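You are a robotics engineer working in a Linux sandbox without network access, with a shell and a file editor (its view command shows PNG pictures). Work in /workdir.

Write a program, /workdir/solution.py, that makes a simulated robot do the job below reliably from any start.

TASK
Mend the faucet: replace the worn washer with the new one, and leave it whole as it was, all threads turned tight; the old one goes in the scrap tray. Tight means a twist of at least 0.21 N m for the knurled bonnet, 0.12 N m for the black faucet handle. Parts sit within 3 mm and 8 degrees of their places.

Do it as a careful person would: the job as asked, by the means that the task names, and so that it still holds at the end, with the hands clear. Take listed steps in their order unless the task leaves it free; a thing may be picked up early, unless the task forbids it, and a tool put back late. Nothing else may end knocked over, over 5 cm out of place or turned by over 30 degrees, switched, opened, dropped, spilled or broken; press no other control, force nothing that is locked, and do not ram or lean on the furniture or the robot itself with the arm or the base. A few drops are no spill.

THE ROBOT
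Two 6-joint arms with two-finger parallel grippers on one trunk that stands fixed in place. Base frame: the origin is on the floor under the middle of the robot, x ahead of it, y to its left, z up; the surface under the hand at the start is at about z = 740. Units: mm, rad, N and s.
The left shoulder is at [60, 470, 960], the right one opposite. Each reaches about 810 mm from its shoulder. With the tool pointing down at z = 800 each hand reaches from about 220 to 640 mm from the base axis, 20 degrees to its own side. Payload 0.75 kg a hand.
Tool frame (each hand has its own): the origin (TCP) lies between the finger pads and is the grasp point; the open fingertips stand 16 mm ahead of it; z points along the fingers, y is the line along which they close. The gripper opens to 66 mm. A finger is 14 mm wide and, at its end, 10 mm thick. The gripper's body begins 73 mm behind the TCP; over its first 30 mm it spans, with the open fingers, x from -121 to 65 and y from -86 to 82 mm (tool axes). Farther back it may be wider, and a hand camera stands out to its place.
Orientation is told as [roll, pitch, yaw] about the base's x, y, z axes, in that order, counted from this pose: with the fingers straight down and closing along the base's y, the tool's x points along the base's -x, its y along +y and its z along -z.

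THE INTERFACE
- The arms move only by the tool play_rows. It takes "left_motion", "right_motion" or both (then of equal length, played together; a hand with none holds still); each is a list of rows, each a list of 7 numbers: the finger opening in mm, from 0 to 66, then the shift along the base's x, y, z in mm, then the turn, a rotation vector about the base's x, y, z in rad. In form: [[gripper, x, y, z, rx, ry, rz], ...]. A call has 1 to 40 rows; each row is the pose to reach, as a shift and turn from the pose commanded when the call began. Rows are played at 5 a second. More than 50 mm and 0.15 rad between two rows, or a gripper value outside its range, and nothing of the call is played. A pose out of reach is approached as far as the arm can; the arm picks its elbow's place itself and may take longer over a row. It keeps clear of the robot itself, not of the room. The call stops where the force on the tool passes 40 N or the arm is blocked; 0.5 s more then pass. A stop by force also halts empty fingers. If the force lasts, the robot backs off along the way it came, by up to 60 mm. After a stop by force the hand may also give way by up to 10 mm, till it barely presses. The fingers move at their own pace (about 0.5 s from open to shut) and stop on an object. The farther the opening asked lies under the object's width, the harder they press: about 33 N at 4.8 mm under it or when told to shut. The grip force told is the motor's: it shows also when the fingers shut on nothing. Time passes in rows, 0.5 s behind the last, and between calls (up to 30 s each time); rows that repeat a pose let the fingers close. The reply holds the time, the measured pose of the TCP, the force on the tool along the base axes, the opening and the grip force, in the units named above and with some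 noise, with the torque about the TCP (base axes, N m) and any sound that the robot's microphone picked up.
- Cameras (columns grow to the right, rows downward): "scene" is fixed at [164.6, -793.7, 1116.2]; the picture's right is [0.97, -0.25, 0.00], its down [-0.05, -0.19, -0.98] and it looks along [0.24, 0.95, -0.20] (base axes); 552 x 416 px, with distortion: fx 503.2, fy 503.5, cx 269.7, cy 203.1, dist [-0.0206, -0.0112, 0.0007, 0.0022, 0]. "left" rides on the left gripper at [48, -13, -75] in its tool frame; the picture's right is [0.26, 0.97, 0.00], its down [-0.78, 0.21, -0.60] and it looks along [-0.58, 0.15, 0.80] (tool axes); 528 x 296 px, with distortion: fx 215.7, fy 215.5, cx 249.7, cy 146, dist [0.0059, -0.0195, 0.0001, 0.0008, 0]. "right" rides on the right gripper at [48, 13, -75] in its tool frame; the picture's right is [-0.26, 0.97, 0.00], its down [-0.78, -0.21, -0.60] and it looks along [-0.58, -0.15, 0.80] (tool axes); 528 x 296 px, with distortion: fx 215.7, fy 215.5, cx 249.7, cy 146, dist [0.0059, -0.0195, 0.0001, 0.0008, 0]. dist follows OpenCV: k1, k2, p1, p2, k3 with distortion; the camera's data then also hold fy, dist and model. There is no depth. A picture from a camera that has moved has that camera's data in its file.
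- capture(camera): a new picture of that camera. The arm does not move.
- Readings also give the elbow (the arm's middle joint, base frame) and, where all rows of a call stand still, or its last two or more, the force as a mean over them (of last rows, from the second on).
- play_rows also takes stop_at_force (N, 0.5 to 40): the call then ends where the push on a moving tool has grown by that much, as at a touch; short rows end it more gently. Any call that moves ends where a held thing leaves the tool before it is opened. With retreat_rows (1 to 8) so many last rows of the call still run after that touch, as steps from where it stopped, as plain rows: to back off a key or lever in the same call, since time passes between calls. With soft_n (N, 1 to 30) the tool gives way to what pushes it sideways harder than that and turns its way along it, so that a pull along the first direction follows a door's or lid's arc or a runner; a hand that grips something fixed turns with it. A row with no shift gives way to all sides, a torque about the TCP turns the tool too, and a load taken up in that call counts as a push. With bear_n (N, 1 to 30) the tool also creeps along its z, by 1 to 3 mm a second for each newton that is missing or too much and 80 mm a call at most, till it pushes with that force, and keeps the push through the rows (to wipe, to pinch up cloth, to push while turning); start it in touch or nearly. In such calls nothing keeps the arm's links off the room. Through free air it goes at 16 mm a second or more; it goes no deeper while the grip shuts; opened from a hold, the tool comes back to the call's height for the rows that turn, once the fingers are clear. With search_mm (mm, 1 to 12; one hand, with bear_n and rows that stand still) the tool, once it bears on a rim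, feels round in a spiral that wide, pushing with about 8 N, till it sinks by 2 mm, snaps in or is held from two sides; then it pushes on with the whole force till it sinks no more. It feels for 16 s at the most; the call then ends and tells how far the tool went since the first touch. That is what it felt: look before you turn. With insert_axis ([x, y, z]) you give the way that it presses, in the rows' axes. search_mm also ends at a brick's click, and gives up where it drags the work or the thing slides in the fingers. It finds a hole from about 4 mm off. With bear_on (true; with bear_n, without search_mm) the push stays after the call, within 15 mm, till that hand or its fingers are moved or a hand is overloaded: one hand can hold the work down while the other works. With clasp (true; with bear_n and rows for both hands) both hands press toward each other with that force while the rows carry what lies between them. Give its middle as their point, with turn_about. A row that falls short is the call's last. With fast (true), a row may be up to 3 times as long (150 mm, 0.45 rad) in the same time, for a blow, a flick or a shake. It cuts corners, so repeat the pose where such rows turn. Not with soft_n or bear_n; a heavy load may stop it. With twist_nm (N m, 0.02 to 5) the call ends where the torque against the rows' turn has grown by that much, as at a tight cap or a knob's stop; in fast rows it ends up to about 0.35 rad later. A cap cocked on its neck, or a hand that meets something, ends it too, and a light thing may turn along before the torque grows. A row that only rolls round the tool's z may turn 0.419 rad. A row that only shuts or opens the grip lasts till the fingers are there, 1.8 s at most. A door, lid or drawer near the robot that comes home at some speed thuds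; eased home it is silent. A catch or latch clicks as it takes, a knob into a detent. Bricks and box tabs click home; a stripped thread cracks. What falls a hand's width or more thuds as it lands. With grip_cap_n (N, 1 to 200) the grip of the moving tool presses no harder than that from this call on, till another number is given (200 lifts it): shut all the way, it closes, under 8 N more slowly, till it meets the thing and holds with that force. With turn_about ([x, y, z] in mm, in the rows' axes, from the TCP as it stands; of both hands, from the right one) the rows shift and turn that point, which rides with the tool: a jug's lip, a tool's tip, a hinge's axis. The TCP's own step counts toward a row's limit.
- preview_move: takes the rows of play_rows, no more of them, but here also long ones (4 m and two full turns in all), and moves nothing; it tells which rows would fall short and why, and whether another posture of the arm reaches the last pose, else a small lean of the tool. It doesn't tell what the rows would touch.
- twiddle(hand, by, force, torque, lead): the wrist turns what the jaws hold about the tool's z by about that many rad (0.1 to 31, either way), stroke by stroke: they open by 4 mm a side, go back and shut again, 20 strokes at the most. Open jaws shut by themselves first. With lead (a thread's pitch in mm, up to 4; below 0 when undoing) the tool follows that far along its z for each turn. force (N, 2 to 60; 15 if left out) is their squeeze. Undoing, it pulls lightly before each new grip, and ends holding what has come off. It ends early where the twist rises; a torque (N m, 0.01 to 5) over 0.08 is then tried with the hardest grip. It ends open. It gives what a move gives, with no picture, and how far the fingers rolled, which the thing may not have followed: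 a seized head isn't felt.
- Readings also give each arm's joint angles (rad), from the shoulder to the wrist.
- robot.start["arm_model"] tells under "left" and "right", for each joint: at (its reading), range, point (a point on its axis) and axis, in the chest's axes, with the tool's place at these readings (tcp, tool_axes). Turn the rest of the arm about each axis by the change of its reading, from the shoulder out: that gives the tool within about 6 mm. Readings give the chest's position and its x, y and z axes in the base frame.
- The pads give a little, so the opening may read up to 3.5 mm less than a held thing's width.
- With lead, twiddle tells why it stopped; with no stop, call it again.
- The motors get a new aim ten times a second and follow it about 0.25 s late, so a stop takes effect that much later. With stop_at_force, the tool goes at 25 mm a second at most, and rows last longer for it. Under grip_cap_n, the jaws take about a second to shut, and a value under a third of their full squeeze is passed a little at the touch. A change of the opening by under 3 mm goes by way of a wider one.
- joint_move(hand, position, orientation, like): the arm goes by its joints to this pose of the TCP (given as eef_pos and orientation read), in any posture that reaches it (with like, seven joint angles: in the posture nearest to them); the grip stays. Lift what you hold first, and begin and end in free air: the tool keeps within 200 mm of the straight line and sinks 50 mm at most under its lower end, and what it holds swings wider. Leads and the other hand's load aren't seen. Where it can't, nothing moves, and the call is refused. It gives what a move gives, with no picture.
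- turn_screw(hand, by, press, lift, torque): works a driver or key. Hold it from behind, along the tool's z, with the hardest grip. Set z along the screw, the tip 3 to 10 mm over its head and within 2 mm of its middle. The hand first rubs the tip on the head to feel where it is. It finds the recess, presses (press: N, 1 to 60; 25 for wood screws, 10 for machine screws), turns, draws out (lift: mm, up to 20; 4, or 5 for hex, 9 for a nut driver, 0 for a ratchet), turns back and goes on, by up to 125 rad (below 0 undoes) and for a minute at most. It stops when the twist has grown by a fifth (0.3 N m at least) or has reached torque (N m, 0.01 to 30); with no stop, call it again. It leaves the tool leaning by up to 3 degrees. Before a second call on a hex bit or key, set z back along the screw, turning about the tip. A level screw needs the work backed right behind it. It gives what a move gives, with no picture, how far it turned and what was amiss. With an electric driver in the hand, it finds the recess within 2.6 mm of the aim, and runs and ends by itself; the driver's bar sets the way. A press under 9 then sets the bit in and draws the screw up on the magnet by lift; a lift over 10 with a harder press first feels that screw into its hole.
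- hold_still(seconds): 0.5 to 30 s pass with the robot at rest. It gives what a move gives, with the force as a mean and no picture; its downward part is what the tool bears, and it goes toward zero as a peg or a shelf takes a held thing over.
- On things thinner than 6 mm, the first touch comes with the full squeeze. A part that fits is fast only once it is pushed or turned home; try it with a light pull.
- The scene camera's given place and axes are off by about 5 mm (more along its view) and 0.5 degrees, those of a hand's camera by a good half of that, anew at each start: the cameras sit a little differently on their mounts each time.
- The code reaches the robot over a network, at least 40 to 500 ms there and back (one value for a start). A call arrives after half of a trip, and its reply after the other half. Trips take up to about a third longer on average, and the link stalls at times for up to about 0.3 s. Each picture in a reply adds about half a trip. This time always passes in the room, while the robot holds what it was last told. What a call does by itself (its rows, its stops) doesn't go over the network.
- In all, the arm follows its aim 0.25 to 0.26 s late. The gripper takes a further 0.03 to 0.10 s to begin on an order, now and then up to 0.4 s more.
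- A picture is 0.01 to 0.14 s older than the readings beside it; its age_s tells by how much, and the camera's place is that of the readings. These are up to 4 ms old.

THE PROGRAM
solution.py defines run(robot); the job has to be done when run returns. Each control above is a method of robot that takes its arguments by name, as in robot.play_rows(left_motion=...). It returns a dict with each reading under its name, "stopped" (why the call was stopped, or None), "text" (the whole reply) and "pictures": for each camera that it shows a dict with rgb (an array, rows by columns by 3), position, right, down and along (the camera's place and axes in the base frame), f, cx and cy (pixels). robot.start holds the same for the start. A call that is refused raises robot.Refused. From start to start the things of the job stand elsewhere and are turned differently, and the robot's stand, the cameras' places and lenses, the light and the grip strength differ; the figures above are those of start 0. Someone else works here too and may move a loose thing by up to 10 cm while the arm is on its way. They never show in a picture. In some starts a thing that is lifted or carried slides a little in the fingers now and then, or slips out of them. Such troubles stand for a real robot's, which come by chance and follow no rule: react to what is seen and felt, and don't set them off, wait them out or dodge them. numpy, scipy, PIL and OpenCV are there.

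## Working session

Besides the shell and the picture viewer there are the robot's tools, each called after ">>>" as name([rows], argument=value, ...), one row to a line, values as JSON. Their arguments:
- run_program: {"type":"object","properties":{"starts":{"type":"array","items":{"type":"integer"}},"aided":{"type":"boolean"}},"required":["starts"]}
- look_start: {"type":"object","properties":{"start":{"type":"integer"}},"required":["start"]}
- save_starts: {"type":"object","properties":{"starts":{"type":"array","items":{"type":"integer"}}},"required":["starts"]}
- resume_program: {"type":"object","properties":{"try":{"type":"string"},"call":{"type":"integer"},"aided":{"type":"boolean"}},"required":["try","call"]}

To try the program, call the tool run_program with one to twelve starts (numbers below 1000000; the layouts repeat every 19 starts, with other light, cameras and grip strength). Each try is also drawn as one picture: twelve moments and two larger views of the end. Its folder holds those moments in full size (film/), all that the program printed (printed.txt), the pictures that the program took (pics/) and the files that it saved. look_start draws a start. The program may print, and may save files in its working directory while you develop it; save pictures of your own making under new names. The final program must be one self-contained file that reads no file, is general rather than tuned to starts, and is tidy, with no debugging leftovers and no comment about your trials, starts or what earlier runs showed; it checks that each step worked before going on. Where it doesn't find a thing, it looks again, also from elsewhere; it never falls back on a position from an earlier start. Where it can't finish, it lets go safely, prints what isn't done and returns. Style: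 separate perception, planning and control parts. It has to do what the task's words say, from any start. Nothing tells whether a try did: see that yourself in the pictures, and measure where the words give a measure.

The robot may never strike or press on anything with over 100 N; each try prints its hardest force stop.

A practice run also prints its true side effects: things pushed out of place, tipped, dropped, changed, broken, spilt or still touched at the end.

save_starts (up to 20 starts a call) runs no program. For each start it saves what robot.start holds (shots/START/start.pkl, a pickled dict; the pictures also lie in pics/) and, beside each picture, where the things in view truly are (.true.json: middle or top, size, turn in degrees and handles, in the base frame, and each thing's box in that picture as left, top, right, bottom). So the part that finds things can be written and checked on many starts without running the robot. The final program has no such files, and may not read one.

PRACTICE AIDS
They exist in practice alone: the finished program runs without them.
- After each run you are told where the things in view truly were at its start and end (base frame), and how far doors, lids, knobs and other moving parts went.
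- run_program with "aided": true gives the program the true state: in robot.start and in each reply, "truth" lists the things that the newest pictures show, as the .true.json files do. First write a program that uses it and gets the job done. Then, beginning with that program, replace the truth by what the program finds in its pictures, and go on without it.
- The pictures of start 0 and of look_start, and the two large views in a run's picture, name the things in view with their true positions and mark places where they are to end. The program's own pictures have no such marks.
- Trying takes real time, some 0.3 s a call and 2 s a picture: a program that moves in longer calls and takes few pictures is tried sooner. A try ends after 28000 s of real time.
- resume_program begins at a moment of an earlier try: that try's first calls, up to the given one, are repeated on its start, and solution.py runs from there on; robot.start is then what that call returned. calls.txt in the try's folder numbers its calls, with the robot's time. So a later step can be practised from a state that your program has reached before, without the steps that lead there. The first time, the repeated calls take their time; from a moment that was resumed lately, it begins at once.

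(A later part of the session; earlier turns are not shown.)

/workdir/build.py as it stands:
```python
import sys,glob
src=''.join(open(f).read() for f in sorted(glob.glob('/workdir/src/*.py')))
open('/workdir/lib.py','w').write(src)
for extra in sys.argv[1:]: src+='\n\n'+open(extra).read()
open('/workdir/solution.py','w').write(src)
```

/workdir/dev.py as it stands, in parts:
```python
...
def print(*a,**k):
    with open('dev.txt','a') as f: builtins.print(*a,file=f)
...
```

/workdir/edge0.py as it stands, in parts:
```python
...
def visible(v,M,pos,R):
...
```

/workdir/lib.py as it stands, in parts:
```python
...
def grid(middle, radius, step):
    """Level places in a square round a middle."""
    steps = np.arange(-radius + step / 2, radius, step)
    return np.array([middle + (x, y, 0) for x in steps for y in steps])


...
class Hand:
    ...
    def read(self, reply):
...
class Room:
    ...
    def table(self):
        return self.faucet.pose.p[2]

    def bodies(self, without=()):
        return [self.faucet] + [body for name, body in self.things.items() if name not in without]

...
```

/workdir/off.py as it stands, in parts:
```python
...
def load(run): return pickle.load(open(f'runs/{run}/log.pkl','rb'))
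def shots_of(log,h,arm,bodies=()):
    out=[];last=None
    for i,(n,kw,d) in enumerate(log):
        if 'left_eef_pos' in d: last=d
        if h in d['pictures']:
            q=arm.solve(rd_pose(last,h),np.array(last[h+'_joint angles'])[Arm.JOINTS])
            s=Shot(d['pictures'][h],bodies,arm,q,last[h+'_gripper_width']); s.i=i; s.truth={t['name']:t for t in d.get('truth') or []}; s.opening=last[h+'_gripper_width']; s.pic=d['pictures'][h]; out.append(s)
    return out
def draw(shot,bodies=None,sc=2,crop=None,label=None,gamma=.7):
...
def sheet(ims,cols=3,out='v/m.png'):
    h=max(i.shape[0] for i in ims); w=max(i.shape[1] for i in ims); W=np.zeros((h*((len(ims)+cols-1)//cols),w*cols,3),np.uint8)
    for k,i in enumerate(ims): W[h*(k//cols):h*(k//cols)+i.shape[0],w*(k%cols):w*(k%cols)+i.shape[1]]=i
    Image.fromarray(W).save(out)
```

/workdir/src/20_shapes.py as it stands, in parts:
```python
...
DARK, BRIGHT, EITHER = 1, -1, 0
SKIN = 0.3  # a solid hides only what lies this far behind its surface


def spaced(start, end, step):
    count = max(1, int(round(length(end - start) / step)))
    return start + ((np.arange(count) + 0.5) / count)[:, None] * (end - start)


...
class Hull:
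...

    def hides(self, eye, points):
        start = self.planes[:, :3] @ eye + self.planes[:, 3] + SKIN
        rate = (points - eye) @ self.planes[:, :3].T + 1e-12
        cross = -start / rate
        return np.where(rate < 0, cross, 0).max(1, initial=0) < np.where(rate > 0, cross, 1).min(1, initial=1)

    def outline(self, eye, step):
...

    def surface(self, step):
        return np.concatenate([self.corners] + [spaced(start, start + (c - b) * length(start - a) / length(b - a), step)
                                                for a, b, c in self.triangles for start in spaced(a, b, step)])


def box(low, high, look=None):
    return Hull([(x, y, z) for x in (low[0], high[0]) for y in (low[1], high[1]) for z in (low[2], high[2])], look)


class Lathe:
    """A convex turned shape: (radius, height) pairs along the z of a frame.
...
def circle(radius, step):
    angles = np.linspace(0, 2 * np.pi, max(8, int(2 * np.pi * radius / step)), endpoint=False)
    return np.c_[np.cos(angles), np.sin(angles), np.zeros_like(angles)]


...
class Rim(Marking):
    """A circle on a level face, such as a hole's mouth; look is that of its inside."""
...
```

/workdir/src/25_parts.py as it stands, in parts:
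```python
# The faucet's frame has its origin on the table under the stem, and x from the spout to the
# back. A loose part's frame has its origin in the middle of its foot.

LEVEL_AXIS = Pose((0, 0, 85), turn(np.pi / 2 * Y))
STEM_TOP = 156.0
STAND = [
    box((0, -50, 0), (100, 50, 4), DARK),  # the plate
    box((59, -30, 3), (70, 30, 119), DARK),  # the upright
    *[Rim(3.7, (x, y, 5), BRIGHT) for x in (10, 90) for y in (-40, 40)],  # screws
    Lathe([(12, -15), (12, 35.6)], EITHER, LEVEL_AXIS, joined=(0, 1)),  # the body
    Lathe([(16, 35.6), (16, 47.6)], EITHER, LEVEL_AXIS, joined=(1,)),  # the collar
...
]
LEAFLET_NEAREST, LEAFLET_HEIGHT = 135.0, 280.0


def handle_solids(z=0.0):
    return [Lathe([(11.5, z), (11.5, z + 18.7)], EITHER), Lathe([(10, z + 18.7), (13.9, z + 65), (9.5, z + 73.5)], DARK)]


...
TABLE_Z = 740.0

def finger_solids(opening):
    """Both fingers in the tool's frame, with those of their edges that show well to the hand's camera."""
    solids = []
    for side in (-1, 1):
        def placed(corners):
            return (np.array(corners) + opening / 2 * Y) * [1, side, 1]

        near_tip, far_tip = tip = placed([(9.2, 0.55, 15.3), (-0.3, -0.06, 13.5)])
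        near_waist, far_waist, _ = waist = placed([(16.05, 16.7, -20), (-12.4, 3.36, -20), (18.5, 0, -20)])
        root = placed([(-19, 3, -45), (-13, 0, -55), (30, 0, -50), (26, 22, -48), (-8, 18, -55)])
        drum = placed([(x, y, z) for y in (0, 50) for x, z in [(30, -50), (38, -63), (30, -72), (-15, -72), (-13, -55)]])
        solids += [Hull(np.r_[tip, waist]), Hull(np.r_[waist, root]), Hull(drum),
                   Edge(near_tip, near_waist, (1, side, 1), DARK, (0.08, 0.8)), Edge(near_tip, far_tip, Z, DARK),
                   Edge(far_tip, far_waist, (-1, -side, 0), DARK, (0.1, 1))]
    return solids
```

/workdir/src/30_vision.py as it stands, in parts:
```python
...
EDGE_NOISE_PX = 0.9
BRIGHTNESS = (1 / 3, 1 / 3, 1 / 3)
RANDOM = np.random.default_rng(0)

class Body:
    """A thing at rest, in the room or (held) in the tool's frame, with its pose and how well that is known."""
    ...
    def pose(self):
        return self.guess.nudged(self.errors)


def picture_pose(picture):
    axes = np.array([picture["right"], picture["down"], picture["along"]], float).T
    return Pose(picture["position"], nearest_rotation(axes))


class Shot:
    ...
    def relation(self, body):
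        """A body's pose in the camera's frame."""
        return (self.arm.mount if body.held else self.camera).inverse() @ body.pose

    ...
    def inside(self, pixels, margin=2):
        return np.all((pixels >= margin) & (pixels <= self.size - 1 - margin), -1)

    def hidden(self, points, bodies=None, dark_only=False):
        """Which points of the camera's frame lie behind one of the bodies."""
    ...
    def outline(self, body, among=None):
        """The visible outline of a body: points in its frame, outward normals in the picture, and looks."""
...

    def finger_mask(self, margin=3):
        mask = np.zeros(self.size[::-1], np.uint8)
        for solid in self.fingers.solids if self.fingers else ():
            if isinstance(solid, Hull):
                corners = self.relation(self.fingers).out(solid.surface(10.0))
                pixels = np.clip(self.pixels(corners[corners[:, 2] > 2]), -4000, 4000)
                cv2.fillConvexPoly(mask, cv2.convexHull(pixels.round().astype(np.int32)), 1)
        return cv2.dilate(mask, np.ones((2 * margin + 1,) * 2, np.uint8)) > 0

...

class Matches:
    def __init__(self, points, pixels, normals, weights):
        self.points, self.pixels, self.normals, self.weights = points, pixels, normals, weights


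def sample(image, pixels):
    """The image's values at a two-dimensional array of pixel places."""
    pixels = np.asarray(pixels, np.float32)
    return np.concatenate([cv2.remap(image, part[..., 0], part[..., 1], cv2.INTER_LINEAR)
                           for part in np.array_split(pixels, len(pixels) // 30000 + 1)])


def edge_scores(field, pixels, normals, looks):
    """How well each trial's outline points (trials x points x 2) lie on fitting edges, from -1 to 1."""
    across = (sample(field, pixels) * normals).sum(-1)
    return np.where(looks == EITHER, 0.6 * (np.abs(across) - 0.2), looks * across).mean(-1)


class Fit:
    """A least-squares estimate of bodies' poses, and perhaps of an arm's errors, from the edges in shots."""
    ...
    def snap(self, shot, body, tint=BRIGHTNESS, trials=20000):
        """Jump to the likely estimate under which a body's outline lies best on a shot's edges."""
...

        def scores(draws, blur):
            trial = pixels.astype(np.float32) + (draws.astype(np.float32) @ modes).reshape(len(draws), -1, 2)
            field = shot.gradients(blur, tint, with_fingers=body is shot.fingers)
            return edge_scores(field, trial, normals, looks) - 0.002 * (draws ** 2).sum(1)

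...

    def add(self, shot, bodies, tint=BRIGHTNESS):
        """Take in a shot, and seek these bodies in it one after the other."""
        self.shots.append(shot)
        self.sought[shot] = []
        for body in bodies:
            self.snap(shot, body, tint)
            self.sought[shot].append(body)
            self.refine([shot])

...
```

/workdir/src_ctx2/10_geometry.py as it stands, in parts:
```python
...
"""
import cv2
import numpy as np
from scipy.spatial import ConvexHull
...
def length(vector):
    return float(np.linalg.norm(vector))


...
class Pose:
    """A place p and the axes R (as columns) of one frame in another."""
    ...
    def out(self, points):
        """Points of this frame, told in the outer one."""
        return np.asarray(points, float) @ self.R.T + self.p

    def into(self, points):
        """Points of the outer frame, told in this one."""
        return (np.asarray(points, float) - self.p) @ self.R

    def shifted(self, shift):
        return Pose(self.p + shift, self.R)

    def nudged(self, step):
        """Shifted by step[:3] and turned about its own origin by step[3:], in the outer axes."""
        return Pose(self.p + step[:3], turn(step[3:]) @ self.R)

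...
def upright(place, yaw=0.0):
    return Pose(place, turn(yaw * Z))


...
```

View /workdir/v/m.png

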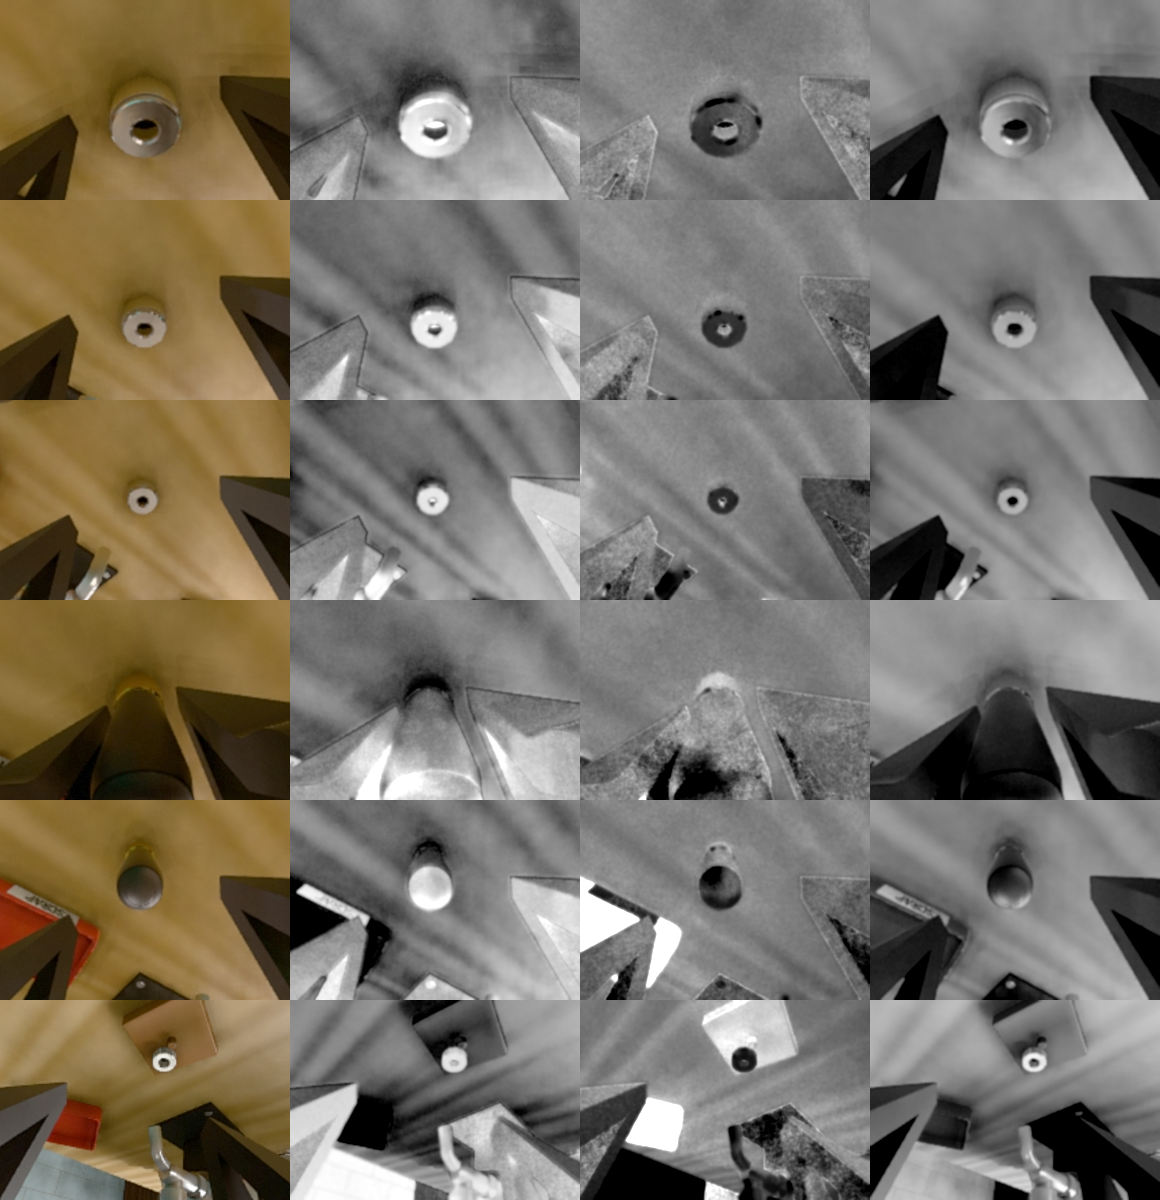

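```bash
cd /workdir
python - <<'E'
p='src/25_parts.py'; s=open(p).read()
a=s.index("def handle_solids"); b=s.index("def finger_solids")
s=s[:a]+'''FINGERTIP = 16.0  # how far the fingertips stand ahead of the TCP

# Tints are mixes of the logarithms of red, green and blue, in which a thing stands out from the wooden table.
BRIGHTNESS, GREYNESS, REDNESS = (1 / 3, 1 / 3, 1 / 3), (-1.6, 1.2, 0.4), (2.5, -2.5, 0.0)


def handle_solids(z=0.0):
    return [Lathe([(11.5, z - 65), (11.5, z - 46.3)], EITHER), Lathe([(10, z - 46.3), (13.9, z), (9.5, z + 8.5)], DARK)]


def ring_solids(radius, half, top_hole, foot_hole, z=0.0):
    return [Lathe([(radius, z - half), (radius, z + half)], EITHER, creases=True),
            Rim(top_hole, (0, 0, z + half), EITHER), Rim(foot_hole, (0, 0, z - half), EITHER, facing=-1)]


def bonnet_solids(z=0.0):
    return ring_solids(14.7, 9.75, 6.0, 11.5, z)


def washer_solids(z=0.0):
    return ring_solids(9.9, 4.0, 5.7, 5.7, z)


@dataclass(eq=False)
class Kind:
    """A kind of loose thing."""

    name: str
    solids: list
    face: list  # the outline by which it is sought
    tint: tuple  # the tint in which it has that outline
    rests: list  # the poses that it can have at a place on the table


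@dataclass(eq=False)
class Part(Kind):
    """A part of the faucet. Its frame has its origin on its axis, where the fingers pinch it."""

    foot: float  # how far its foot is under its origin
    seat: float  # the height of its foot on the faucet
    grip: float  # the height of the TCP over its foot
    width: float  # the opening that the fingers read on it
    thread: float = 0.0  # how far it rises as it is screwed off
    twist: float = 0.0  # the torque with which it is tightened

    @property
    def seated(self):
        return Pose((self.seat + self.foot) * Z)


def turned_round(count, period):
    return [upright((0, 0, 0), period * k / count) for k in range(count)]


TRAY = Kind("scrap tray", [box((-55, -42, 0), (55, 42, 22), EITHER)], [box((-55, -42, 0), (55, 42, 22), BRIGHT)],
            REDNESS, turned_round(14, np.pi))
BLOCK = Kind("washer block", [box((-30, -30, 0), (30, 30, 12), EITHER)], [box((-30, -30, 0), (30, 30, 12), BRIGHT)],
             REDNESS, turned_round(6, np.pi / 2))
HANDLE = Part("handle", handle_solids(), handle_solids()[1:], BRIGHTNESS, [Pose(65 * Z)],
              foot=65, seat=140, grip=35, width=26.4, thread=4.7, twist=0.2)
BONNET = Part("bonnet", bonnet_solids(), [Rim(14.5, 9.75 * Z, BRIGHT)], GREYNESS, [Pose(9.75 * Z)],
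              foot=9.75, seat=104, grip=17, width=28.3, thread=3.8, twist=0.32)
WORN_WASHER = Part("worn washer", washer_solids(), [Lathe([(10, -4), (10, 4)], DARK)], BRIGHTNESS, [Pose(4 * Z)],
                   foot=4, seat=112, grip=17, width=18.5)
NEW_WASHER = Part("new washer", washer_solids(), [Lathe([(10, -4), (10, 4)], BRIGHT)], GREYNESS,
                  [Pose(4 * Z), Pose(16 * Z)], foot=4, seat=112, grip=16.5, width=18.5)
WHOLE_FAUCET = STAND + bonnet_solids(BONNET.seated.p[2]) + handle_solids(HANDLE.seated.p[2])


'''+s[b:]
s=s.replace("back. A loose part's frame has its origin in the middle of its foot.","back.").replace("STEM_TOP = 156.0","TABLE_Z, STEM_TOP = 740.0, 156.0").replace("LEAFLET_HEIGHT = 135.0, 280.0\n\n\n","LEAFLET_HEIGHT = 135.0, 280.0\n")
open(p,'w').write(s)
p='src/10_geometry.py'; s=open(p).read()
s=s.replace('"""\nimport cv2','"""\nfrom dataclasses import dataclass\nfrom itertools import product\n\nimport cv2')
open(p,'w').write(s)
p='src/30_vision.py'; s=open(p).read()
s=s.replace("BRIGHTNESS = (1 / 3, 1 / 3, 1 / 3)\n","")
a=s.index("    def finger_mask"); b=s.index("class Matches")
s=s[:a]+'''    def mask(self, bodies, margin=3):
        """Which pixels show one of these bodies, or lie close beside it."""
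        mask = np.zeros(self.size[::-1], np.uint8)
        for body in bodies:
            for solid in body.solids:
                points = self.relation(body).out(solid.surface)
                pixels = np.clip(self.pixels(points[points[:, 2] > 2]), -4000, 4000)
                if len(pixels):
                    cv2.fillConvexPoly(mask, cv2.convexHull(pixels.round().astype(np.int32)), 1)
        return cv2.dilate(mask, np.ones((2 * margin + 1,) * 2, np.uint8)) > 0

    def level(self, tint):
        return np.log(self.smooth + 0.04) @ np.float32(tint)

    def gradients(self, blur, tint, blank):
        """The gradient of a tint, capped in strength, and left blank on some bodies."""
        field = np.stack(np.gradient(cv2.GaussianBlur(self.level(tint), (0, 0), blur))[::-1], -1)
        field /= np.maximum(np.linalg.norm(field, axis=-1, keepdims=True), 0.2 / blur)
        return field * ~self.mask(blank)[..., None]


'''+s[b:]
s=s.replace("shot.gradients(blur, tint, with_fingers=body is shot.fingers)","shot.gradients(blur, tint, [shot.fingers] if shot.arm and body is not shot.fingers else [])")
open(p,'w').write(s)
p='src/20_shapes.py'; s=open(p).read()
s=s.replace('''    def surface(self, step):
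        return np.concatenate([self.corners] + [spaced(start, start + (c - b) * length(start - a) / length(b - a), step)
                                                for a, b, c in self.triangles for start in spaced(a, b, step)])''','''    @cached_property
    def surface(self):
        lines = [spaced(start, start + (c - b) * length(start - a) / length(b - a), SURFACE_MM)
                 for a, b, c in self.triangles for start in spaced(a, b, SURFACE_MM)]
        return np.concatenate([self.corners] + lines)''')
s=s.replace('''    def surface(self, step):
        rings = np.concatenate([self.profile] + [spaced(a, b, step) for a, b in zip(self.profile, self.profile[1:])])
        return self.frame.out(np.concatenate([radius * circle(radius, step) + height * Z for radius, height in rings]))''','''    @cached_property
    def surface(self):
        between = [spaced(a, b, SURFACE_MM) for a, b in zip(self.profile, self.profile[1:])]
        rings = [radius * circle(radius, SURFACE_MM) + height * Z for radius, height in np.vstack([self.profile] + between)]
        return self.frame.out(np.concatenate(rings))''')
s=s.replace('''    def hides(self, eye, points):
        return np.zeros(len(points), bool)

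    def surface(self, step):
        return np.zeros((0, 3))
''','''    surface = np.zeros((0, 3))

    def hides(self, eye, points):
        return np.zeros(len(points), bool)
''')
s=s.replace("its surface\n","its surface\nSURFACE_MM = 7.0  # spacing of the points that stand for a solid's surface\n")
open(p,'w').write(s)
p='src/10_geometry.py'; s=open(p).read()
s=s.replace('from itertools','from functools import cached_property\nfrom itertools')
open(p,'w').write(s)
p='src/30_vision.py'; s=open(p).read()
s=s.replace('''        return self.guess.nudged(self.errors)

''','''        return self.guess.nudged(self.errors)

    @property
    def surface(self):
        return self.pose.out(np.concatenate([solid.surface for solid in self.solids]))

''',1)
s=s.replace('''    def add(self, shot, bodies, tint=BRIGHTNESS):
        """Take in a shot, and seek these bodies in it one after the other."""
        self.shots.append(shot)
        self.sought[shot] = []
        for body in bodies:
            self.snap(shot, body, tint)
''','''    def add(self, shot, bodies, tint=BRIGHTNESS, snap=True):
        """Take in a shot, and seek these bodies in it one after the other."""
        self.shots.append(shot)
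        self.sought[shot] = []
        for body in bodies:
            if snap:
                self.snap(shot, body, tint)
''')
open(p,'w').write(s)
E
cat > src/40_finding.py <<'E'
# =====================================================================================
# Perception: finding things
# =====================================================================================

FAUCET_SCORE, THING_SCORE = 0.33, 0.45  # the least edge scores at which a thing counts as seen


def grid(middle, radius, step):
    """Level places in a square round a middle."""
    steps = np.arange(-radius + step / 2, radius, step)
    return middle + np.stack(np.meshgrid(steps, steps, [0.0]), -1).reshape(-1, 3)


def search(shot, solids, middle, radius, rests, tint, blur=1.6, blank=()):
    """Slide a shape over a level square, in each rest; (score, pose) of where it fits the shot, the best first."""
    field, camera, found = shot.gradients(blur, tint, blank), shot.camera, []
    tile = 2 * radius / np.ceil(2 * radius / (0.25 * length(camera.p - middle)))
    for centre in grid(middle, radius, tile):
        if not shot.inside(shot.pixels(camera.into(centre)), -30):
            continue
        shifts = grid(np.zeros(3), tile / 2, 1.2 * blur * length(camera.p - centre) / shot.focus[0])
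        for rest in rests:
            body = Body(solids, rest.shifted(centre))
            points, normals, looks = (part[::len(part) // 120 + 1] for part in shot.outline(body, among=[]))
            if len(points) >= 6:
                seen = camera.into(body.pose.out(points)) + (shifts @ camera.R)[:, None]
                scores = edge_scores(field, shot.pixels(seen.astype(np.float32)), normals, looks)
                found.append((float(scores.max()), body.pose.shifted(shifts[scores.argmax()])))
    best = []
    for score, pose in sorted(found, key=lambda trial: -trial[0]):
        if all(length(pose.p - other.p) > 25 for _, other in best):
            best.append((score, pose))
    return best
E
python build.py; cat > t10.py <<'E'
from off import *
import sys
def test(s,F,kind,truth,lab):
    t=time.time(); big=not isinstance(kind,Part)
    r=search(s,kind.face,F.pose.out((-60,0,0)),300,kind.rests,kind.tint,3 if big else 1.2,[F,s.fingers])
    r=[x for x in r if F.pose.into(x[1].p)[0]<130]
    T=np.array(truth); u=s.pixels(s.camera.into(T)); vis=s.inside(u,0) and not s.hidden(s.camera.into(T[None]))[0]
    good=[x[0] for x in r if length((x[1].p-T)[:2])<22]; bad=[x for x in r if length((x[1].p-T)[:2])>=22]
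    return '%s %s d%3d true %.2f false %.2f@%s'%(kind.name[:6],'vis' if vis else '---',length(s.camera.p-T),max(good,default=0),bad[0][0] if bad else 0,F.pose.into(bad[0][1].p)[:2].round().astype(int) if bad else '')
for st in (1,4,5,8,11,14,17):
    log=load(f'011_start{st}'); h='left' if st in(1,20) else 'right'
    arm,F=pickle.load(open(f'v/cal{st}.pkl','rb')); F.solids=WHOLE_FAUCET
    tr={}
    for _,_,d in log:
        for t in d.get('truth') or []: tr[t['name']]=t
    off=F.pose.p-np.r_[tr['knurled bonnet']['centre'][:2],740]
    shots=[s for s in shots_of(log,h,arm,[F])[1:] if s.opening>60]
    for s in [shots[0]]+[s for s in shots if s.i>31]:
        t=time.time()
        print(st,s.i,' | '.join(test(s,F,k,tr[n]['centre']+off,'') for k,n in((TRAY,'scrap tray'),(BLOCK,'washer block'),(NEW_WASHER,'new washer'))),'%.1fs'%(time.time()-t))
E
OMP_NUM_THREADS=1 python t10.py
```

```text
1 5 scrap  vis d287 true 0.57 false 0.33@[  85 -207] | washer --- d303 true 0.12 false 0.41@[  86 -242] | new wa --- d296 true 0.00 false 0.33@[-14  28] 8.3s
1 34 scrap  --- d372 true 0.29 false 0.36@[ -26 -234] | washer --- d417 true 0.00 false 0.44@[-219 -258] | new wa --- d411 true 0.00 false 0.31@[-13  52] 6.0s
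1 36 scrap  vis d394 true 0.74 false 0.44@[ 105 -208] | washer vis d385 true 0.58 false 0.63@[-72  63] | new wa vis d378 true 0.92 false 0.55@[-84  19] 4.4s
1 38 scrap  --- d257 true 0.39 false 0.25@[-71 109] | washer vis d203 true 0.54 false 0.41@[-86  73] | new wa vis d196 true 0.91 false 0.29@[-122   14] 9.2s
1 40 scrap  --- d203 true 0.17 false 0.25@[102  63] | washer vis d122 true 0.49 false 0.29@[-81  75] | new wa vis d116 true 0.71 false 0.23@[-89 119] 13.0s
1 42 scrap  vis d218 true 0.69 false 0.47@[  52 -201] | washer vis d197 true 0.13 false 0.55@[-72  68] | new wa vis d191 true 0.00 false 0.38@[-29 181] 11.8s
4 5 scrap  vis d282 true 0.50 false 0.35@[-24  31] | washer --- d358 true 0.19 false 0.43@[-49  46] | new wa --- d353 true 0.00 false 0.34@[-55  78] 8.3s
4 36 scrap  --- d405 true 0.55 false 0.36@[-130  -17] | washer --- d486 true 0.00 false 0.48@[-70 -10] | new wa --- d481 true 0.00 false 0.33@[-110  -16] 5.2s
4 38 scrap  vis d363 true 0.45 false 0.27@[-24  17] | washer vis d397 true 0.59 false 0.43@[-43  30] | new wa vis d391 true 0.97 false 0.39@[-56  72] 5.0s
5 5 scrap  vis d437 true 0.96 false 0.50@[  46 -222] | washer vis d407 true 0.47 false 0.52@[  54 -222] | new wa vis d400 true 0.91 false 0.36@[ 124 -173] 4.0s
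5 40 scrap  vis d412 true 0.81 false 0.49@[  40 -169] | washer vis d415 true 0.20 false 0.55@[  13 -176] | new wa vis d409 true 0.26 false 0.42@[   6 -233] 4.9s
5 42 scrap  --- d451 true 0.24 false 0.21@[  74 -116] | washer vis d365 true 0.44 false 0.32@[  33 -165] | new wa vis d358 true 0.96 false 0.33@[ 117 -166] 5.8s
5 44 scrap  vis d220 true 0.96 false 0.38@[  20 -164] | washer vis d313 true 0.13 false 0.56@[  14 -171] | new wa vis d308 true 0.46 false 0.33@[   0 -136] 7.8s
8 5 scrap  --- d293 true 0.00 false 0.22@[ 103 -231] | washer vis d308 true 0.40 false 0.25@[  76 -251] | new wa vis d296 true 0.79 false 0.15@[-100  113] 9.0s
8 33 scrap  vis d382 true 0.96 false 0.42@[ -57 -129] | washer --- d428 true 0.17 false 0.59@[ -72 -151] | new wa --- d415 true 0.00 false 0.40@[-133 -135] 5.6s
8 35 scrap  --- d401 true 0.00 false 0.21@[-111   46] | washer vis d363 true 0.41 false 0.27@[-130   71] | new wa vis d356 true 0.79 false 0.16@[-125   64] 3.9s
8 37 scrap  vis d217 true 0.97 false 0.39@[ -97 -110] | washer --- d314 true 0.00 false 0.57@[-100 -114] | new wa --- d301 true 0.00 false 0.33@[-103  -72] 6.5s
11 5 scrap  --- d307 true 0.40 false 0.24@[ 117 -217] | washer --- d327 true 0.22 false 0.38@[  -3 -138] | new wa --- d321 true 0.35 false 0.36@[  39 -141] 5.7s
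11 36 scrap  vis d393 true 0.96 false 0.42@[   7 -205] | washer vis d440 true 0.36 false 0.57@[   4 -176] | new wa vis d434 true 0.94 false 0.41@[ -65 -165] 3.5s
11 38 scrap  --- d427 true 0.35 false 0.21@[-167   71] | washer vis d363 true 0.36 false 0.36@[  -6 -135] | new wa vis d356 true 0.85 false 0.36@[  39 -140] 4.5s
11 40 scrap  --- d357 true 0.00 false 0.25@[-182  107] | washer vis d204 true 0.50 false 0.24@[-193   97] | new wa vis d197 true 0.86 false 0.17@[-271  125] 10.3s
11 42 scrap  --- d319 true 0.00 false 0.17@[-184   82] | washer vis d126 true 0.44 false 0.17@[-155  126] | new wa vis d119 true 0.75 false 0.12@[-158  140] 13.0s
11 44 scrap  vis d224 true 0.91 false 0.32@[  42 -135] | washer --- d351 true 0.09 false 0.57@[  -8 -127] | new wa --- d347 true 0.00 false 0.43@[ -33 -199] 5.8s
14 5 scrap  vis d466 true 0.95 false 0.56@[ 102 -213] | washer vis d438 true 0.47 false 0.69@[  77 -221] | new wa vis d432 true 0.92 false 0.62@[  38 -201] 2.8s
14 42 scrap  vis d431 true 0.73 false 0.45@[ 109 -138] | washer --- d452 true 0.00 false 0.64@[  94 -153] | new wa --- d446 true 0.00 false 0.60@[  37 -203] 4.0s
14 44 scrap  vis d480 true 0.52 false 0.43@[ 118 -125] | washer vis d384 true 0.52 false 0.65@[  97 -178] | new wa vis d377 true 0.77 false 0.57@[  53 -165] 4.8s
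14 46 scrap  vis d222 true 0.89 false 0.52@[ 108 -205] | washer --- d374 true 0.00 false 0.55@[ 113 -178] | new wa --- d370 true 0.00 false 0.35@[  30 -199] 6.6s
17 5 scrap  vis d289 true 0.39 false 0.26@[ 28 -57] | washer vis d324 true 0.36 false 0.44@[ 44 -84] | new wa vis d318 true 0.62 false 0.38@[-25 -28] 7.6s
17 36 scrap  vis d395 true 0.72 false 0.34@[  10 -103] | washer --- d445 true 0.14 false 0.52@[ -9 -83] | new wa --- d439 true 0.00 false 0.38@[-26 -22] 5.9s
17 38 scrap  vis d385 true 0.33 false 0.26@[ 27 -50] | washer vis d370 true 0.53 false 0.45@[ 47 -85] | new wa vis d363 true 0.92 false 0.40@[-20 -34] 4.8s
17 40 scrap  vis d227 true 0.69 false 0.34@[-16 -72] | washer --- d316 true 0.22 false 0.48@[-12 -83] | new wa --- d313 true 0.17 false 0.32@[-21  -8] 10.0s
```

```bash
cd /workdir; python - <<'E'
p='src/25_parts.py'; s=open(p).read()
s=s.replace("BRIGHTNESS, GREYNESS, REDNESS = (1 / 3, 1 / 3, 1 / 3), (-1.6, 1.2, 0.4), (2.5, -2.5, 0.0)","BRIGHTNESS, DARKNESS = (1 / 3, 1 / 3, 1 / 3), (-1 / 3, -1 / 3, -1 / 3)\nGREYNESS, BROWNNESS, REDNESS = (-1.6, 1.2, 0.4), (3.5, -3.5, 0.0), (1.0, -1.0, 0.0)")
s=s.replace("             REDNESS, turned_round(6","             BROWNNESS, turned_round(6")
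s=s.replace('handle_solids()[1:], BRIGHTNESS,','[Lathe(KNOB, BRIGHT)], DARKNESS,').replace("[Lathe([(10, -4), (10, 4)], DARK)], BRIGHTNESS","[Lathe([(10, -4), (10, 4)], BRIGHT)], DARKNESS")
s=s.replace('''def handle_solids(z=0.0):
    return [Lathe([(11.5, z - 65), (11.5, z - 46.3)], EITHER), Lathe([(10, z - 46.3), (13.9, z), (9.5, z + 8.5)], DARK)]''','''FERRULE, KNOB = np.array([(11.5, -65), (11.5, -46.3)]), np.array([(10, -46.3), (13.9, 0), (9.5, 8.5)])


def handle_solids(z=0.0):
    return [Lathe(FERRULE + (0, z), EITHER), Lathe(KNOB + (0, z), DARK)]''').replace("0.0)\n\n\nFERRULE","0.0)\n\nFERRULE")
open(p,'w').write(s)
p='src/30_vision.py'; s=open(p).read()
a=s.index("    def gradients"); b=s.index("class Matches")
s=s[:a]+'''    def visible(self, places):
        """Where places in the room show in the picture, and which of them are in sight."""
        seen = self.camera.into(places)
        pixels = self.pixels(seen)
        return pixels, self.inside(pixels) & (seen[:, 2] > 0) & ~self.hidden(seen)


def gradients(level, blur, mask):
    """The gradient of a picture's level, capped in strength and left blank under a mask."""
    field = np.stack(np.gradient(cv2.GaussianBlur(level, (0, 0), blur))[::-1], -1)
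    return field / np.maximum(np.linalg.norm(field, axis=-1, keepdims=True), 0.2 / blur) * ~mask[..., None]


'''+s[b:]
s=s.replace('''            field = shot.gradients(blur, tint, [shot.fingers] if shot.arm and body is not shot.fingers else [])
''','''            field = gradients(shot.level(tint), blur, mask)
''').replace('''        def scores(draws, blur):''','''        mask = shot.mask([shot.fingers] if shot.arm and body is not shot.fingers else [])

        def scores(draws, blur):''').replace("            return\n\n        mask","            return\n        mask")
open(p,'w').write(s)
E
cat > src/40_finding.py <<'E'
# =====================================================================================
# Perception: finding things
# =====================================================================================

FAUCET_SCORE, THING_SCORE = 0.33, 0.55  # the least edge scores at which a thing counts as seen


def grid(middle, radius, step):
    """Level places in a square round a middle."""
    steps = np.arange(-radius + step / 2, radius, step)
    return middle + np.stack(np.meshgrid(steps, steps, [0.0]), -1).reshape(-1, 3)


def search(shot, level, mask, solids, rests, middle, radius, blur):
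    """Slide a shape over a level square, in each rest; (score, pose) of where it fits the shot, the best first."""
    field, camera, found = gradients(level, blur, mask), shot.camera, []
    tile = 2 * radius / np.ceil(2 * radius / (0.25 * length(camera.p - middle)))
    for centre in grid(middle, radius, tile):
        if not shot.inside(shot.pixels(camera.into(centre)), -30):
            continue
        shifts = grid(np.zeros(3), tile / 2, 1.2 * blur * length(camera.p - centre) / shot.focus[0])
        for rest in rests:
            body = Body(solids, rest.shifted(centre))
            points, normals, looks = (part[::len(part) // 100 + 1] for part in shot.outline(body, among=[]))
            if len(points) >= 6:
                seen = camera.into(body.pose.out(points)) + (shifts @ camera.R)[:, None]
                pixels = shot.pixels(seen.astype(np.float32))
                scores = edge_scores(field, pixels, normals, looks)
                in_sight = sample(np.float32(~mask), pixels[None, scores.argmax()]).mean()
                found.append((float(scores.max() / max(in_sight, 0.6)), body.pose.shifted(shifts[scores.argmax()])))
    return sorted(found, key=lambda trial: -trial[0])


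def spot_faucet(shot):
    """The whole faucet, roughly, wherever it stands on the table before the robot; None if it is not seen."""
    rests = [upright((0, 0, 0), yaw) for yaw in (-0.3, 0, 0.3)]
    found = search(shot, shot.level(BRIGHTNESS), shot.mask(shot.bodies), WHOLE_FAUCET, rests,
                   np.array([430, 0, TABLE_Z]), 300, 1.6)
    if found and found[0][0] > FAUCET_SCORE:
        return Body(WHOLE_FAUCET, found[0][1], (20, 20, 5, 0, 0, 0.1))


def wood_level(shot, level, faucet):
    """A tint's level on the bare table."""
    pixels, seen = shot.visible(grid(faucet.out((-40, 0, 0)), 180, 15))
    return np.median(sample(level, pixels[None, seen]) if seen.sum() > 20 else level)


def spot(shot, kind, faucet, middle, radius):
    """A thing of this kind on the table round middle, apart from the shot's bodies; None if none is seen."""
    level = shot.level(kind.tint)
    level = np.maximum(level, wood_level(shot, level, faucet) - 0.2)
    middle = np.r_[middle[:2], faucet.p[2]]
    size = np.ptp(kind.solids[0].surface[:, 0]) * shot.focus[0] / length(shot.camera.p - middle)
    found = search(shot, level, shot.mask(shot.bodies, 2), kind.face, kind.rests, middle, radius, np.clip(size / 18, 1.1, 3))
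    for score, pose in found:
        if score > THING_SCORE and faucet.into(pose.p)[0] < LEAFLET_NEAREST:
            body = Body(kind.solids, pose, (10, 10, 3, 0, 0, 0.1))
            Fit([body]).add(shot, [body], snap=False)
            return body
E
python build.py; cat > t10.py <<'E'
from off import *
import sys
osearch=lib.search
def mysearch(*a):
    global last; last=osearch(*a); return last
lib.search=mysearch
def test(s,F,kind,truth):
    b=spot(s,kind,F.pose,F.pose.out((-60,0,0)),260)
    r=[x for x in last if F.pose.into(x[1].p)[0]<135]
    T=np.array(truth); vis=s.visible(T[None])[1][0]
    good=[x[0] for x in r if length((x[1].p-T)[:2])<25]; bad=[x for x in r if length((x[1].p-T)[:2])>=25]
    return '%s %s T%.2f F%.2f %s'%(kind.name[:3],'v' if vis else '-',max(good,default=0),bad[0][0] if bad else 0,(b.pose.p-T).round().astype(int) if b else '')
for st in (1,4,5,8,11,14,17):
    log=load(f'011_start{st}'); h='left' if st in(1,20) else 'right'
    arm,F=pickle.load(open(f'v/cal{st}.pkl','rb')); F.solids=WHOLE_FAUCET
    tr={}
    for _,_,d in log:
        for t in d.get('truth') or []: tr[t['name']]=t
    off=F.pose.p-np.r_[tr['knurled bonnet']['centre'][:2],740]
    shots=[s for s in shots_of(log,h,arm,[F])[1:] if s.opening>60]
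    for s in [shots[0]]+[s for s in shots if s.i>31]:
        t=time.time(); T=tr['scrap tray']
        a=test(s,F,TRAY,T['centre']+off-(0,0,11)); s.bodies.append(Body(TRAY.solids,upright(T['centre']+off-(0,0,11),np.radians(T['yaw']))))
        b=test(s,F,BLOCK,tr['washer block']['centre']+off-(0,0,9)); s.bodies.pop()
        print(st,s.i,a,'|',b,'|',test(s,F,NEW_WASHER,tr['new washer']['centre']+off),'%.0fs'%(time.time()-t))
E
OMP_NUM_THREADS=1 python t10.py
```

```text
1 5 scr v T0.94 F0.29 [ 1  1 -6] | was - T0.09 F0.63 [  -8 -100    0] | new - T0.00 F0.49  4s
1 34 scr - T0.55 F0.32  | was - T0.00 F0.59 [  -6 -161    0] | new - T0.00 F0.40  4s
1 36 scr v T0.92 F0.34 [-4 -5 -5] | was v T0.67 F0.65 [ 5 -1 -5] | new v T0.87 F0.64 [4 0 0] 4s
1 38 scr - T0.58 F0.29 [-6  2  0] | was v T0.71 F0.68 [ 3  2 -2] | new v T0.85 F0.34 [3 3 1] 6s
1 40 scr - T0.28 F0.22  | was v T0.70 F0.35 [4 3 0] | new v T0.71 F0.17 [4 4 2] 9s
1 42 scr v T0.89 F0.46 [ 5 -3 -1] | was v T0.23 F0.36  | new v T0.35 F0.42  11s
4 5 scr v T0.77 F0.53 [ 1  1 -4] | was - T0.45 F0.43  | new - T0.00 F0.31  5s
4 36 scr - T0.91 F0.48 [ 5  6 -6] | was - T0.00 F0.40  | new - T0.00 F0.20  6s
4 38 scr v T0.78 F0.33 [-1 -4 -7] | was v T0.72 F0.47 [ 0 -1  0] | new v T0.96 F0.26 [1 0 0] 5s
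5 5 scr v T0.96 F0.38 [ 0 -3 -6] | was v T0.67 F0.58 [ 0  1 -1] | new v T0.90 F0.33 [0 1 0] 7s
5 40 scr v T0.95 F0.45 [ 1  0 -4] | was v T0.46 F0.58 [ 106 -193    0] | new v T0.52 F0.32  6s
5 42 scr - T0.34 F0.16  | was v T0.60 F0.27 [ 2 -1 -3] | new v T0.89 F0.30 [0 0 0] 5s
5 44 scr v T0.92 F0.40 [ 1  0 -5] | was v T0.31 F0.64 [ 108 -189    0] | new v T0.66 F0.24 [-1  2  0] 7s
8 5 scr - T0.00 F0.12  | was v T0.67 F0.40 [-2  0 -2] | new v T0.78 F0.16 [-1  0  1] 7s
8 33 scr v T0.96 F0.37 [-2  0 -3] | was - T0.32 F0.68 [  21 -166    0] | new - T0.00 F0.36  6s
8 35 scr - T0.00 F0.14  | was v T0.60 F0.26 [-1 -1  0] | new v T0.78 F0.13 [ 0 -1  1] 4s
8 37 scr v T0.90 F0.36 [ 3  0 -3] | was - T0.02 F0.69 [  57 -222    0] | new - T0.00 F0.17  9s
11 5 scr - T0.30 F0.35  | was - T0.51 F0.55  | new - T0.56 F0.31 [ -4   7 -12] 6s
11 36 scr v T0.94 F0.32 [  3  -4 -11] | was v T0.74 F0.57 [-1  2 -1] | new v T0.89 F0.23 [ -2  10 -12] 5s
11 38 scr - T0.56 F0.31 [ 0 -3  0] | was v T0.71 F0.39 [-2 -1  0] | new v T0.72 F0.32 [0 1 0] 5s
11 40 scr - T0.02 F0.13  | was v T0.65 F0.23 [ 1  0 -4] | new v T0.75 F0.17 [0 0 2] 10s
11 42 scr - T0.00 F0.11  | was v T0.71 F0.28 [-1  0 -1] | new v T0.73 F0.10 [-1  0  4] 13s
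11 44 scr v T0.84 F0.34 [ 6  2 -4] | was - T0.00 F0.66 [ 151 -223    0] | new - T0.00 F0.21  9s
14 5 scr v T0.94 F0.47 [ 5 -3 -5] | was v T0.79 F0.44 [ 0  0 -1] | new v T0.83 F0.23 [1 1 0] 5s
14 42 scr v T0.94 F0.64 [11 -6 -4] | was - T0.00 F0.32  | new - T0.00 F0.23  6s
14 44 scr v T0.80 F0.49 [ 3 -3 -3] | was v T0.65 F0.55 [ 2  0 -3] | new v T0.73 F0.24 [1 0 0] 5s
14 46 scr v T0.86 F0.40 [ 5 -4 -5] | was - T0.00 F0.48  | new - T0.00 F0.25  5s
17 5 scr v T0.62 F0.42 [ 4 -1 -2] | was v T0.68 F0.56 [-1 -3  1] | new v T0.95 F0.14 [ -1   6 -12] 5s
17 36 scr v T0.95 F0.47 [ 1 -2 -1] | was - T0.32 F0.51  | new - T0.00 F0.15  6s
17 38 scr v T0.54 F0.38  | was v T0.64 F0.52 [ 0 -1 -1] | new v T0.90 F0.27 [ 0 -1  0] 4s
17 40 scr v T0.97 F0.50 [ 2  0 -1] | was - T0.52 F0.61 [  31 -185    0] | new - T0.18 F0.16  9s
```

```bash
cd /workdir; cat > t8.py <<'E'
from off import *
ims=[]
for st in (1,4,5,8,11,14,17,20):
    log=load(f'011_start{st}'); h='left' if st in(1,20) else 'right'
    arm,F=pickle.load(open(f'v/cal{st}.pkl','rb')); F.solids=WHOLE_FAUCET
    shots=[s for s in shots_of(log,h,arm,[F])[1:] if s.opening>60]
    hi=[s for s in shots if s.i>31][1:3]
    xs=np.arange(-330,150,3); ys=np.arange(-360,360,3)
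    P=F.pose.out(np.stack([*np.meshgrid(xs,ys,indexing='ij'),np.zeros((len(xs),len(ys)))],-1))
    for s in hi[:1]:
        u,ok=s.visible(P.reshape(-1,3)); u=u.reshape(*P.shape[:2],2); ok=ok.reshape(P.shape[:2])
        c=sample(s.smooth,u); d=[]
        for t in (BROWNNESS,GREYNESS,DARKNESS):
            L=cv2.GaussianBlur(s.level(t),(0,0),1); d.append(sample(L,u)-wood_level(s,L,F.pose))
        im=c**.7*ok[...,None]; im2=im.copy(); im2[ok&(d[2]>1)]=(0,1,0); im2[ok&(d[0]>.3)]=(1,0,1); im2[ok&(d[1]>.33)]=(0,.3,1)
        ims+=[(255*np.hstack([im,im2])).astype(np.uint8)]
sheet(ims,2)
E
OMP_NUM_THREADS=1 python t8.py
```

```text
(no output)
```

View /workdir/v/m.png

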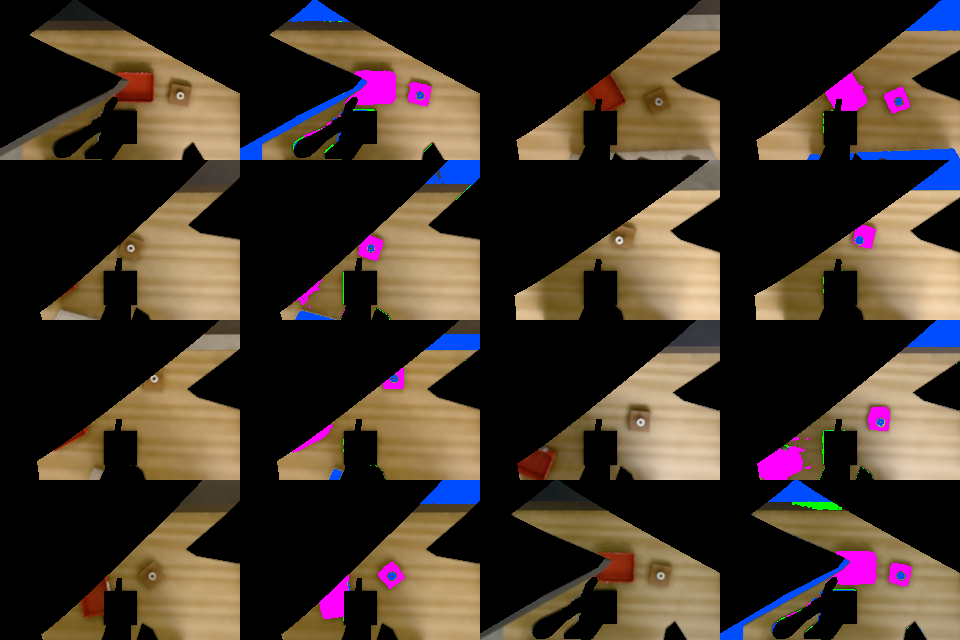

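```bash
cd /workdir; cat > t11.py <<'E'
from off import *
ims=[]
for st,ids in ((1,(36,)),(11,(38,)),(1,(25,28,31)),(11,(25,28,31))):
    log=load(f'011_start{st}'); h='left' if st in(1,20) else 'right'
    arm,F=pickle.load(open(f'v/cal{st}.pkl','rb')); F.solids=WHOLE_FAUCET
    shots=[s for s in shots_of(log,h,arm,[F])[1:]]
    shots=[s for s in shots if s.i in ids] if len(ids)==1 else [s for s in shots if s.opening<40][-2:]
    for s in shots:
        im=(255*s.rgb**.6).astype(np.uint8); m=s.mask([s.fingers],0).astype(np.uint8)
        cv2.drawContours(im,cv2.findContours(m,cv2.RETR_LIST,cv2.CHAIN_APPROX_NONE)[0],-1,(0,255,0),1); ims.append(im)
sheet(ims,2)
E
OMP_NUM_THREADS=1 python t11.py
```

```text
(no output)
```

View /workdir/v/m.png

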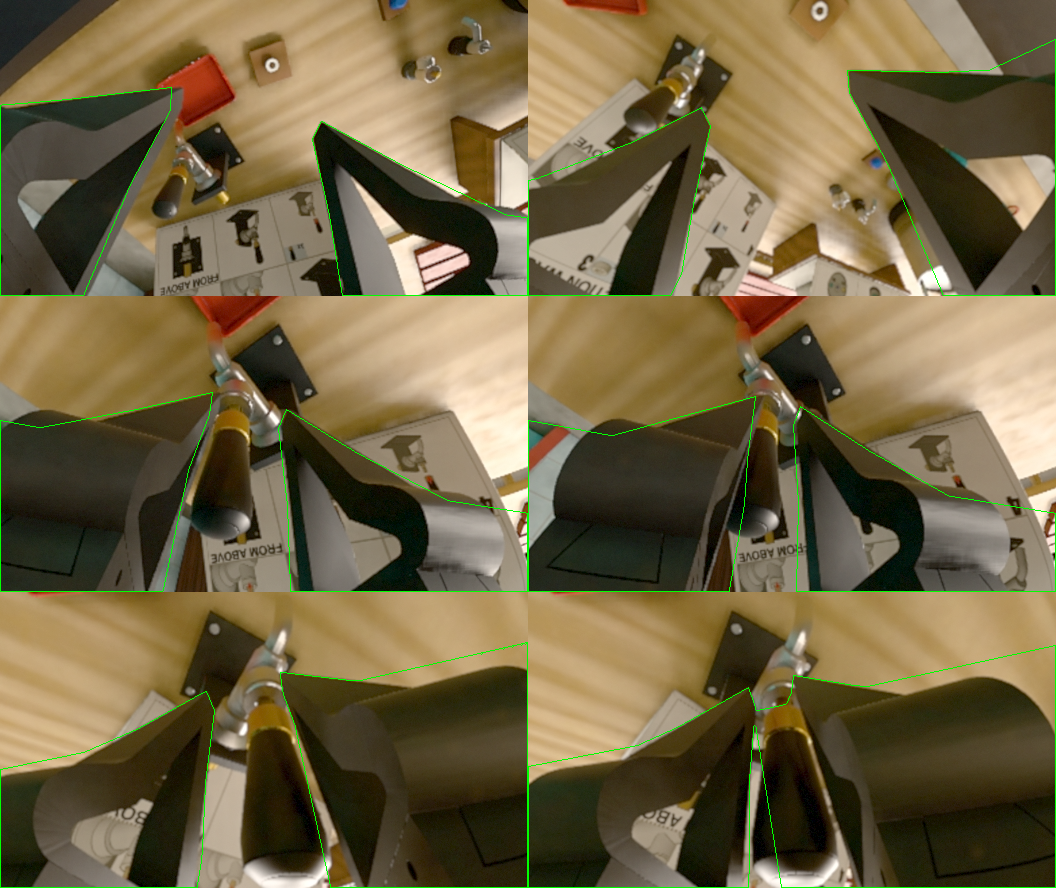

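```bash
cd /workdir; for s in 1 20 4 5 8 11 14 17; do grep '^\[' runs/011_start$s/dev.txt | tail -1; done; cat > t12.py <<'E'
from off import *
ims=[]
for st in (1,20):
    log=load(f'011_start{st}'); h='left'
    arm,F=pickle.load(open(f'v/cal{st}.pkl','rb')); F.solids=WHOLE_FAUCET
    shots=shots_of(log,h,arm,[F])
    print([s.opening for s in shots])
    for s in (shots[0],shots[1],shots[3]): ims.append(draw(s,[s.fingers],2,(100,60,380,296),gamma=.6))
sheet(ims,3)
E
python t12.py
```

```text
[184. 248.] [387.07  33.16 741.08] [-0.35 -0.42  0.69  3.51  1.26  2.17] [ 2.53 -1.93 -3.15]
[164. 234.] [385.8   33.06 740.33] [-0.21 -0.52  0.83  3.48  1.23  2.13] [ 3.4  -2.88 -3.54]
[148. 216.] [ 456.74 -111.03  739.95] [ 0.04  0.14 -0.15 -0.41 -1.69  1.37] [2.97 3.54 0.55]
[192. 259.] [ 397.06 -114.98  741.47] [-0.04  0.17 -0.26 -1.63  2.24 -1.51] [-5.4  -1.22  3.42]
[168. 256.] [ 494.1  -109.74  743.3 ] [-0.02 -0.3  -0.03  0.36  1.54 -1.54] [-2.65 -1.05 -1.34]
[147. 211.] [ 450.48 -110.56  740.67] [ 0.02  0.23 -0.25 -0.2   0.13 -3.01] [-3.7   1.06 -0.64]
[176. 282.] [ 400.94 -159.17  736.89] [ 0.12  0.47  0.14 -0.23 -0.98 -1.12] [ 2.59  0.22 -2.21]
[160. 289.] [401.13 -55.96 738.07] [-0.03  0.18  0.09  1.54 -1.66 -2.06] [ 0.52 -0.63 -6.07]
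[65.8, 65.8, 65.8, 65.8, 65.8, 65.8, 65.8, 65.8, 65.8, 65.8, 48.0, 32.2, 19.1, 66.1, 66.1, 66.1, 66.1, 66.1]
[66.2, 66.2, 66.2, 66.2, 66.2, 66.2, 66.2, 66.2, 66.2, 66.2, 47.8, 32.0, 18.8, 66.0, 66.0, 66.0, 66.0, 66.0]
```

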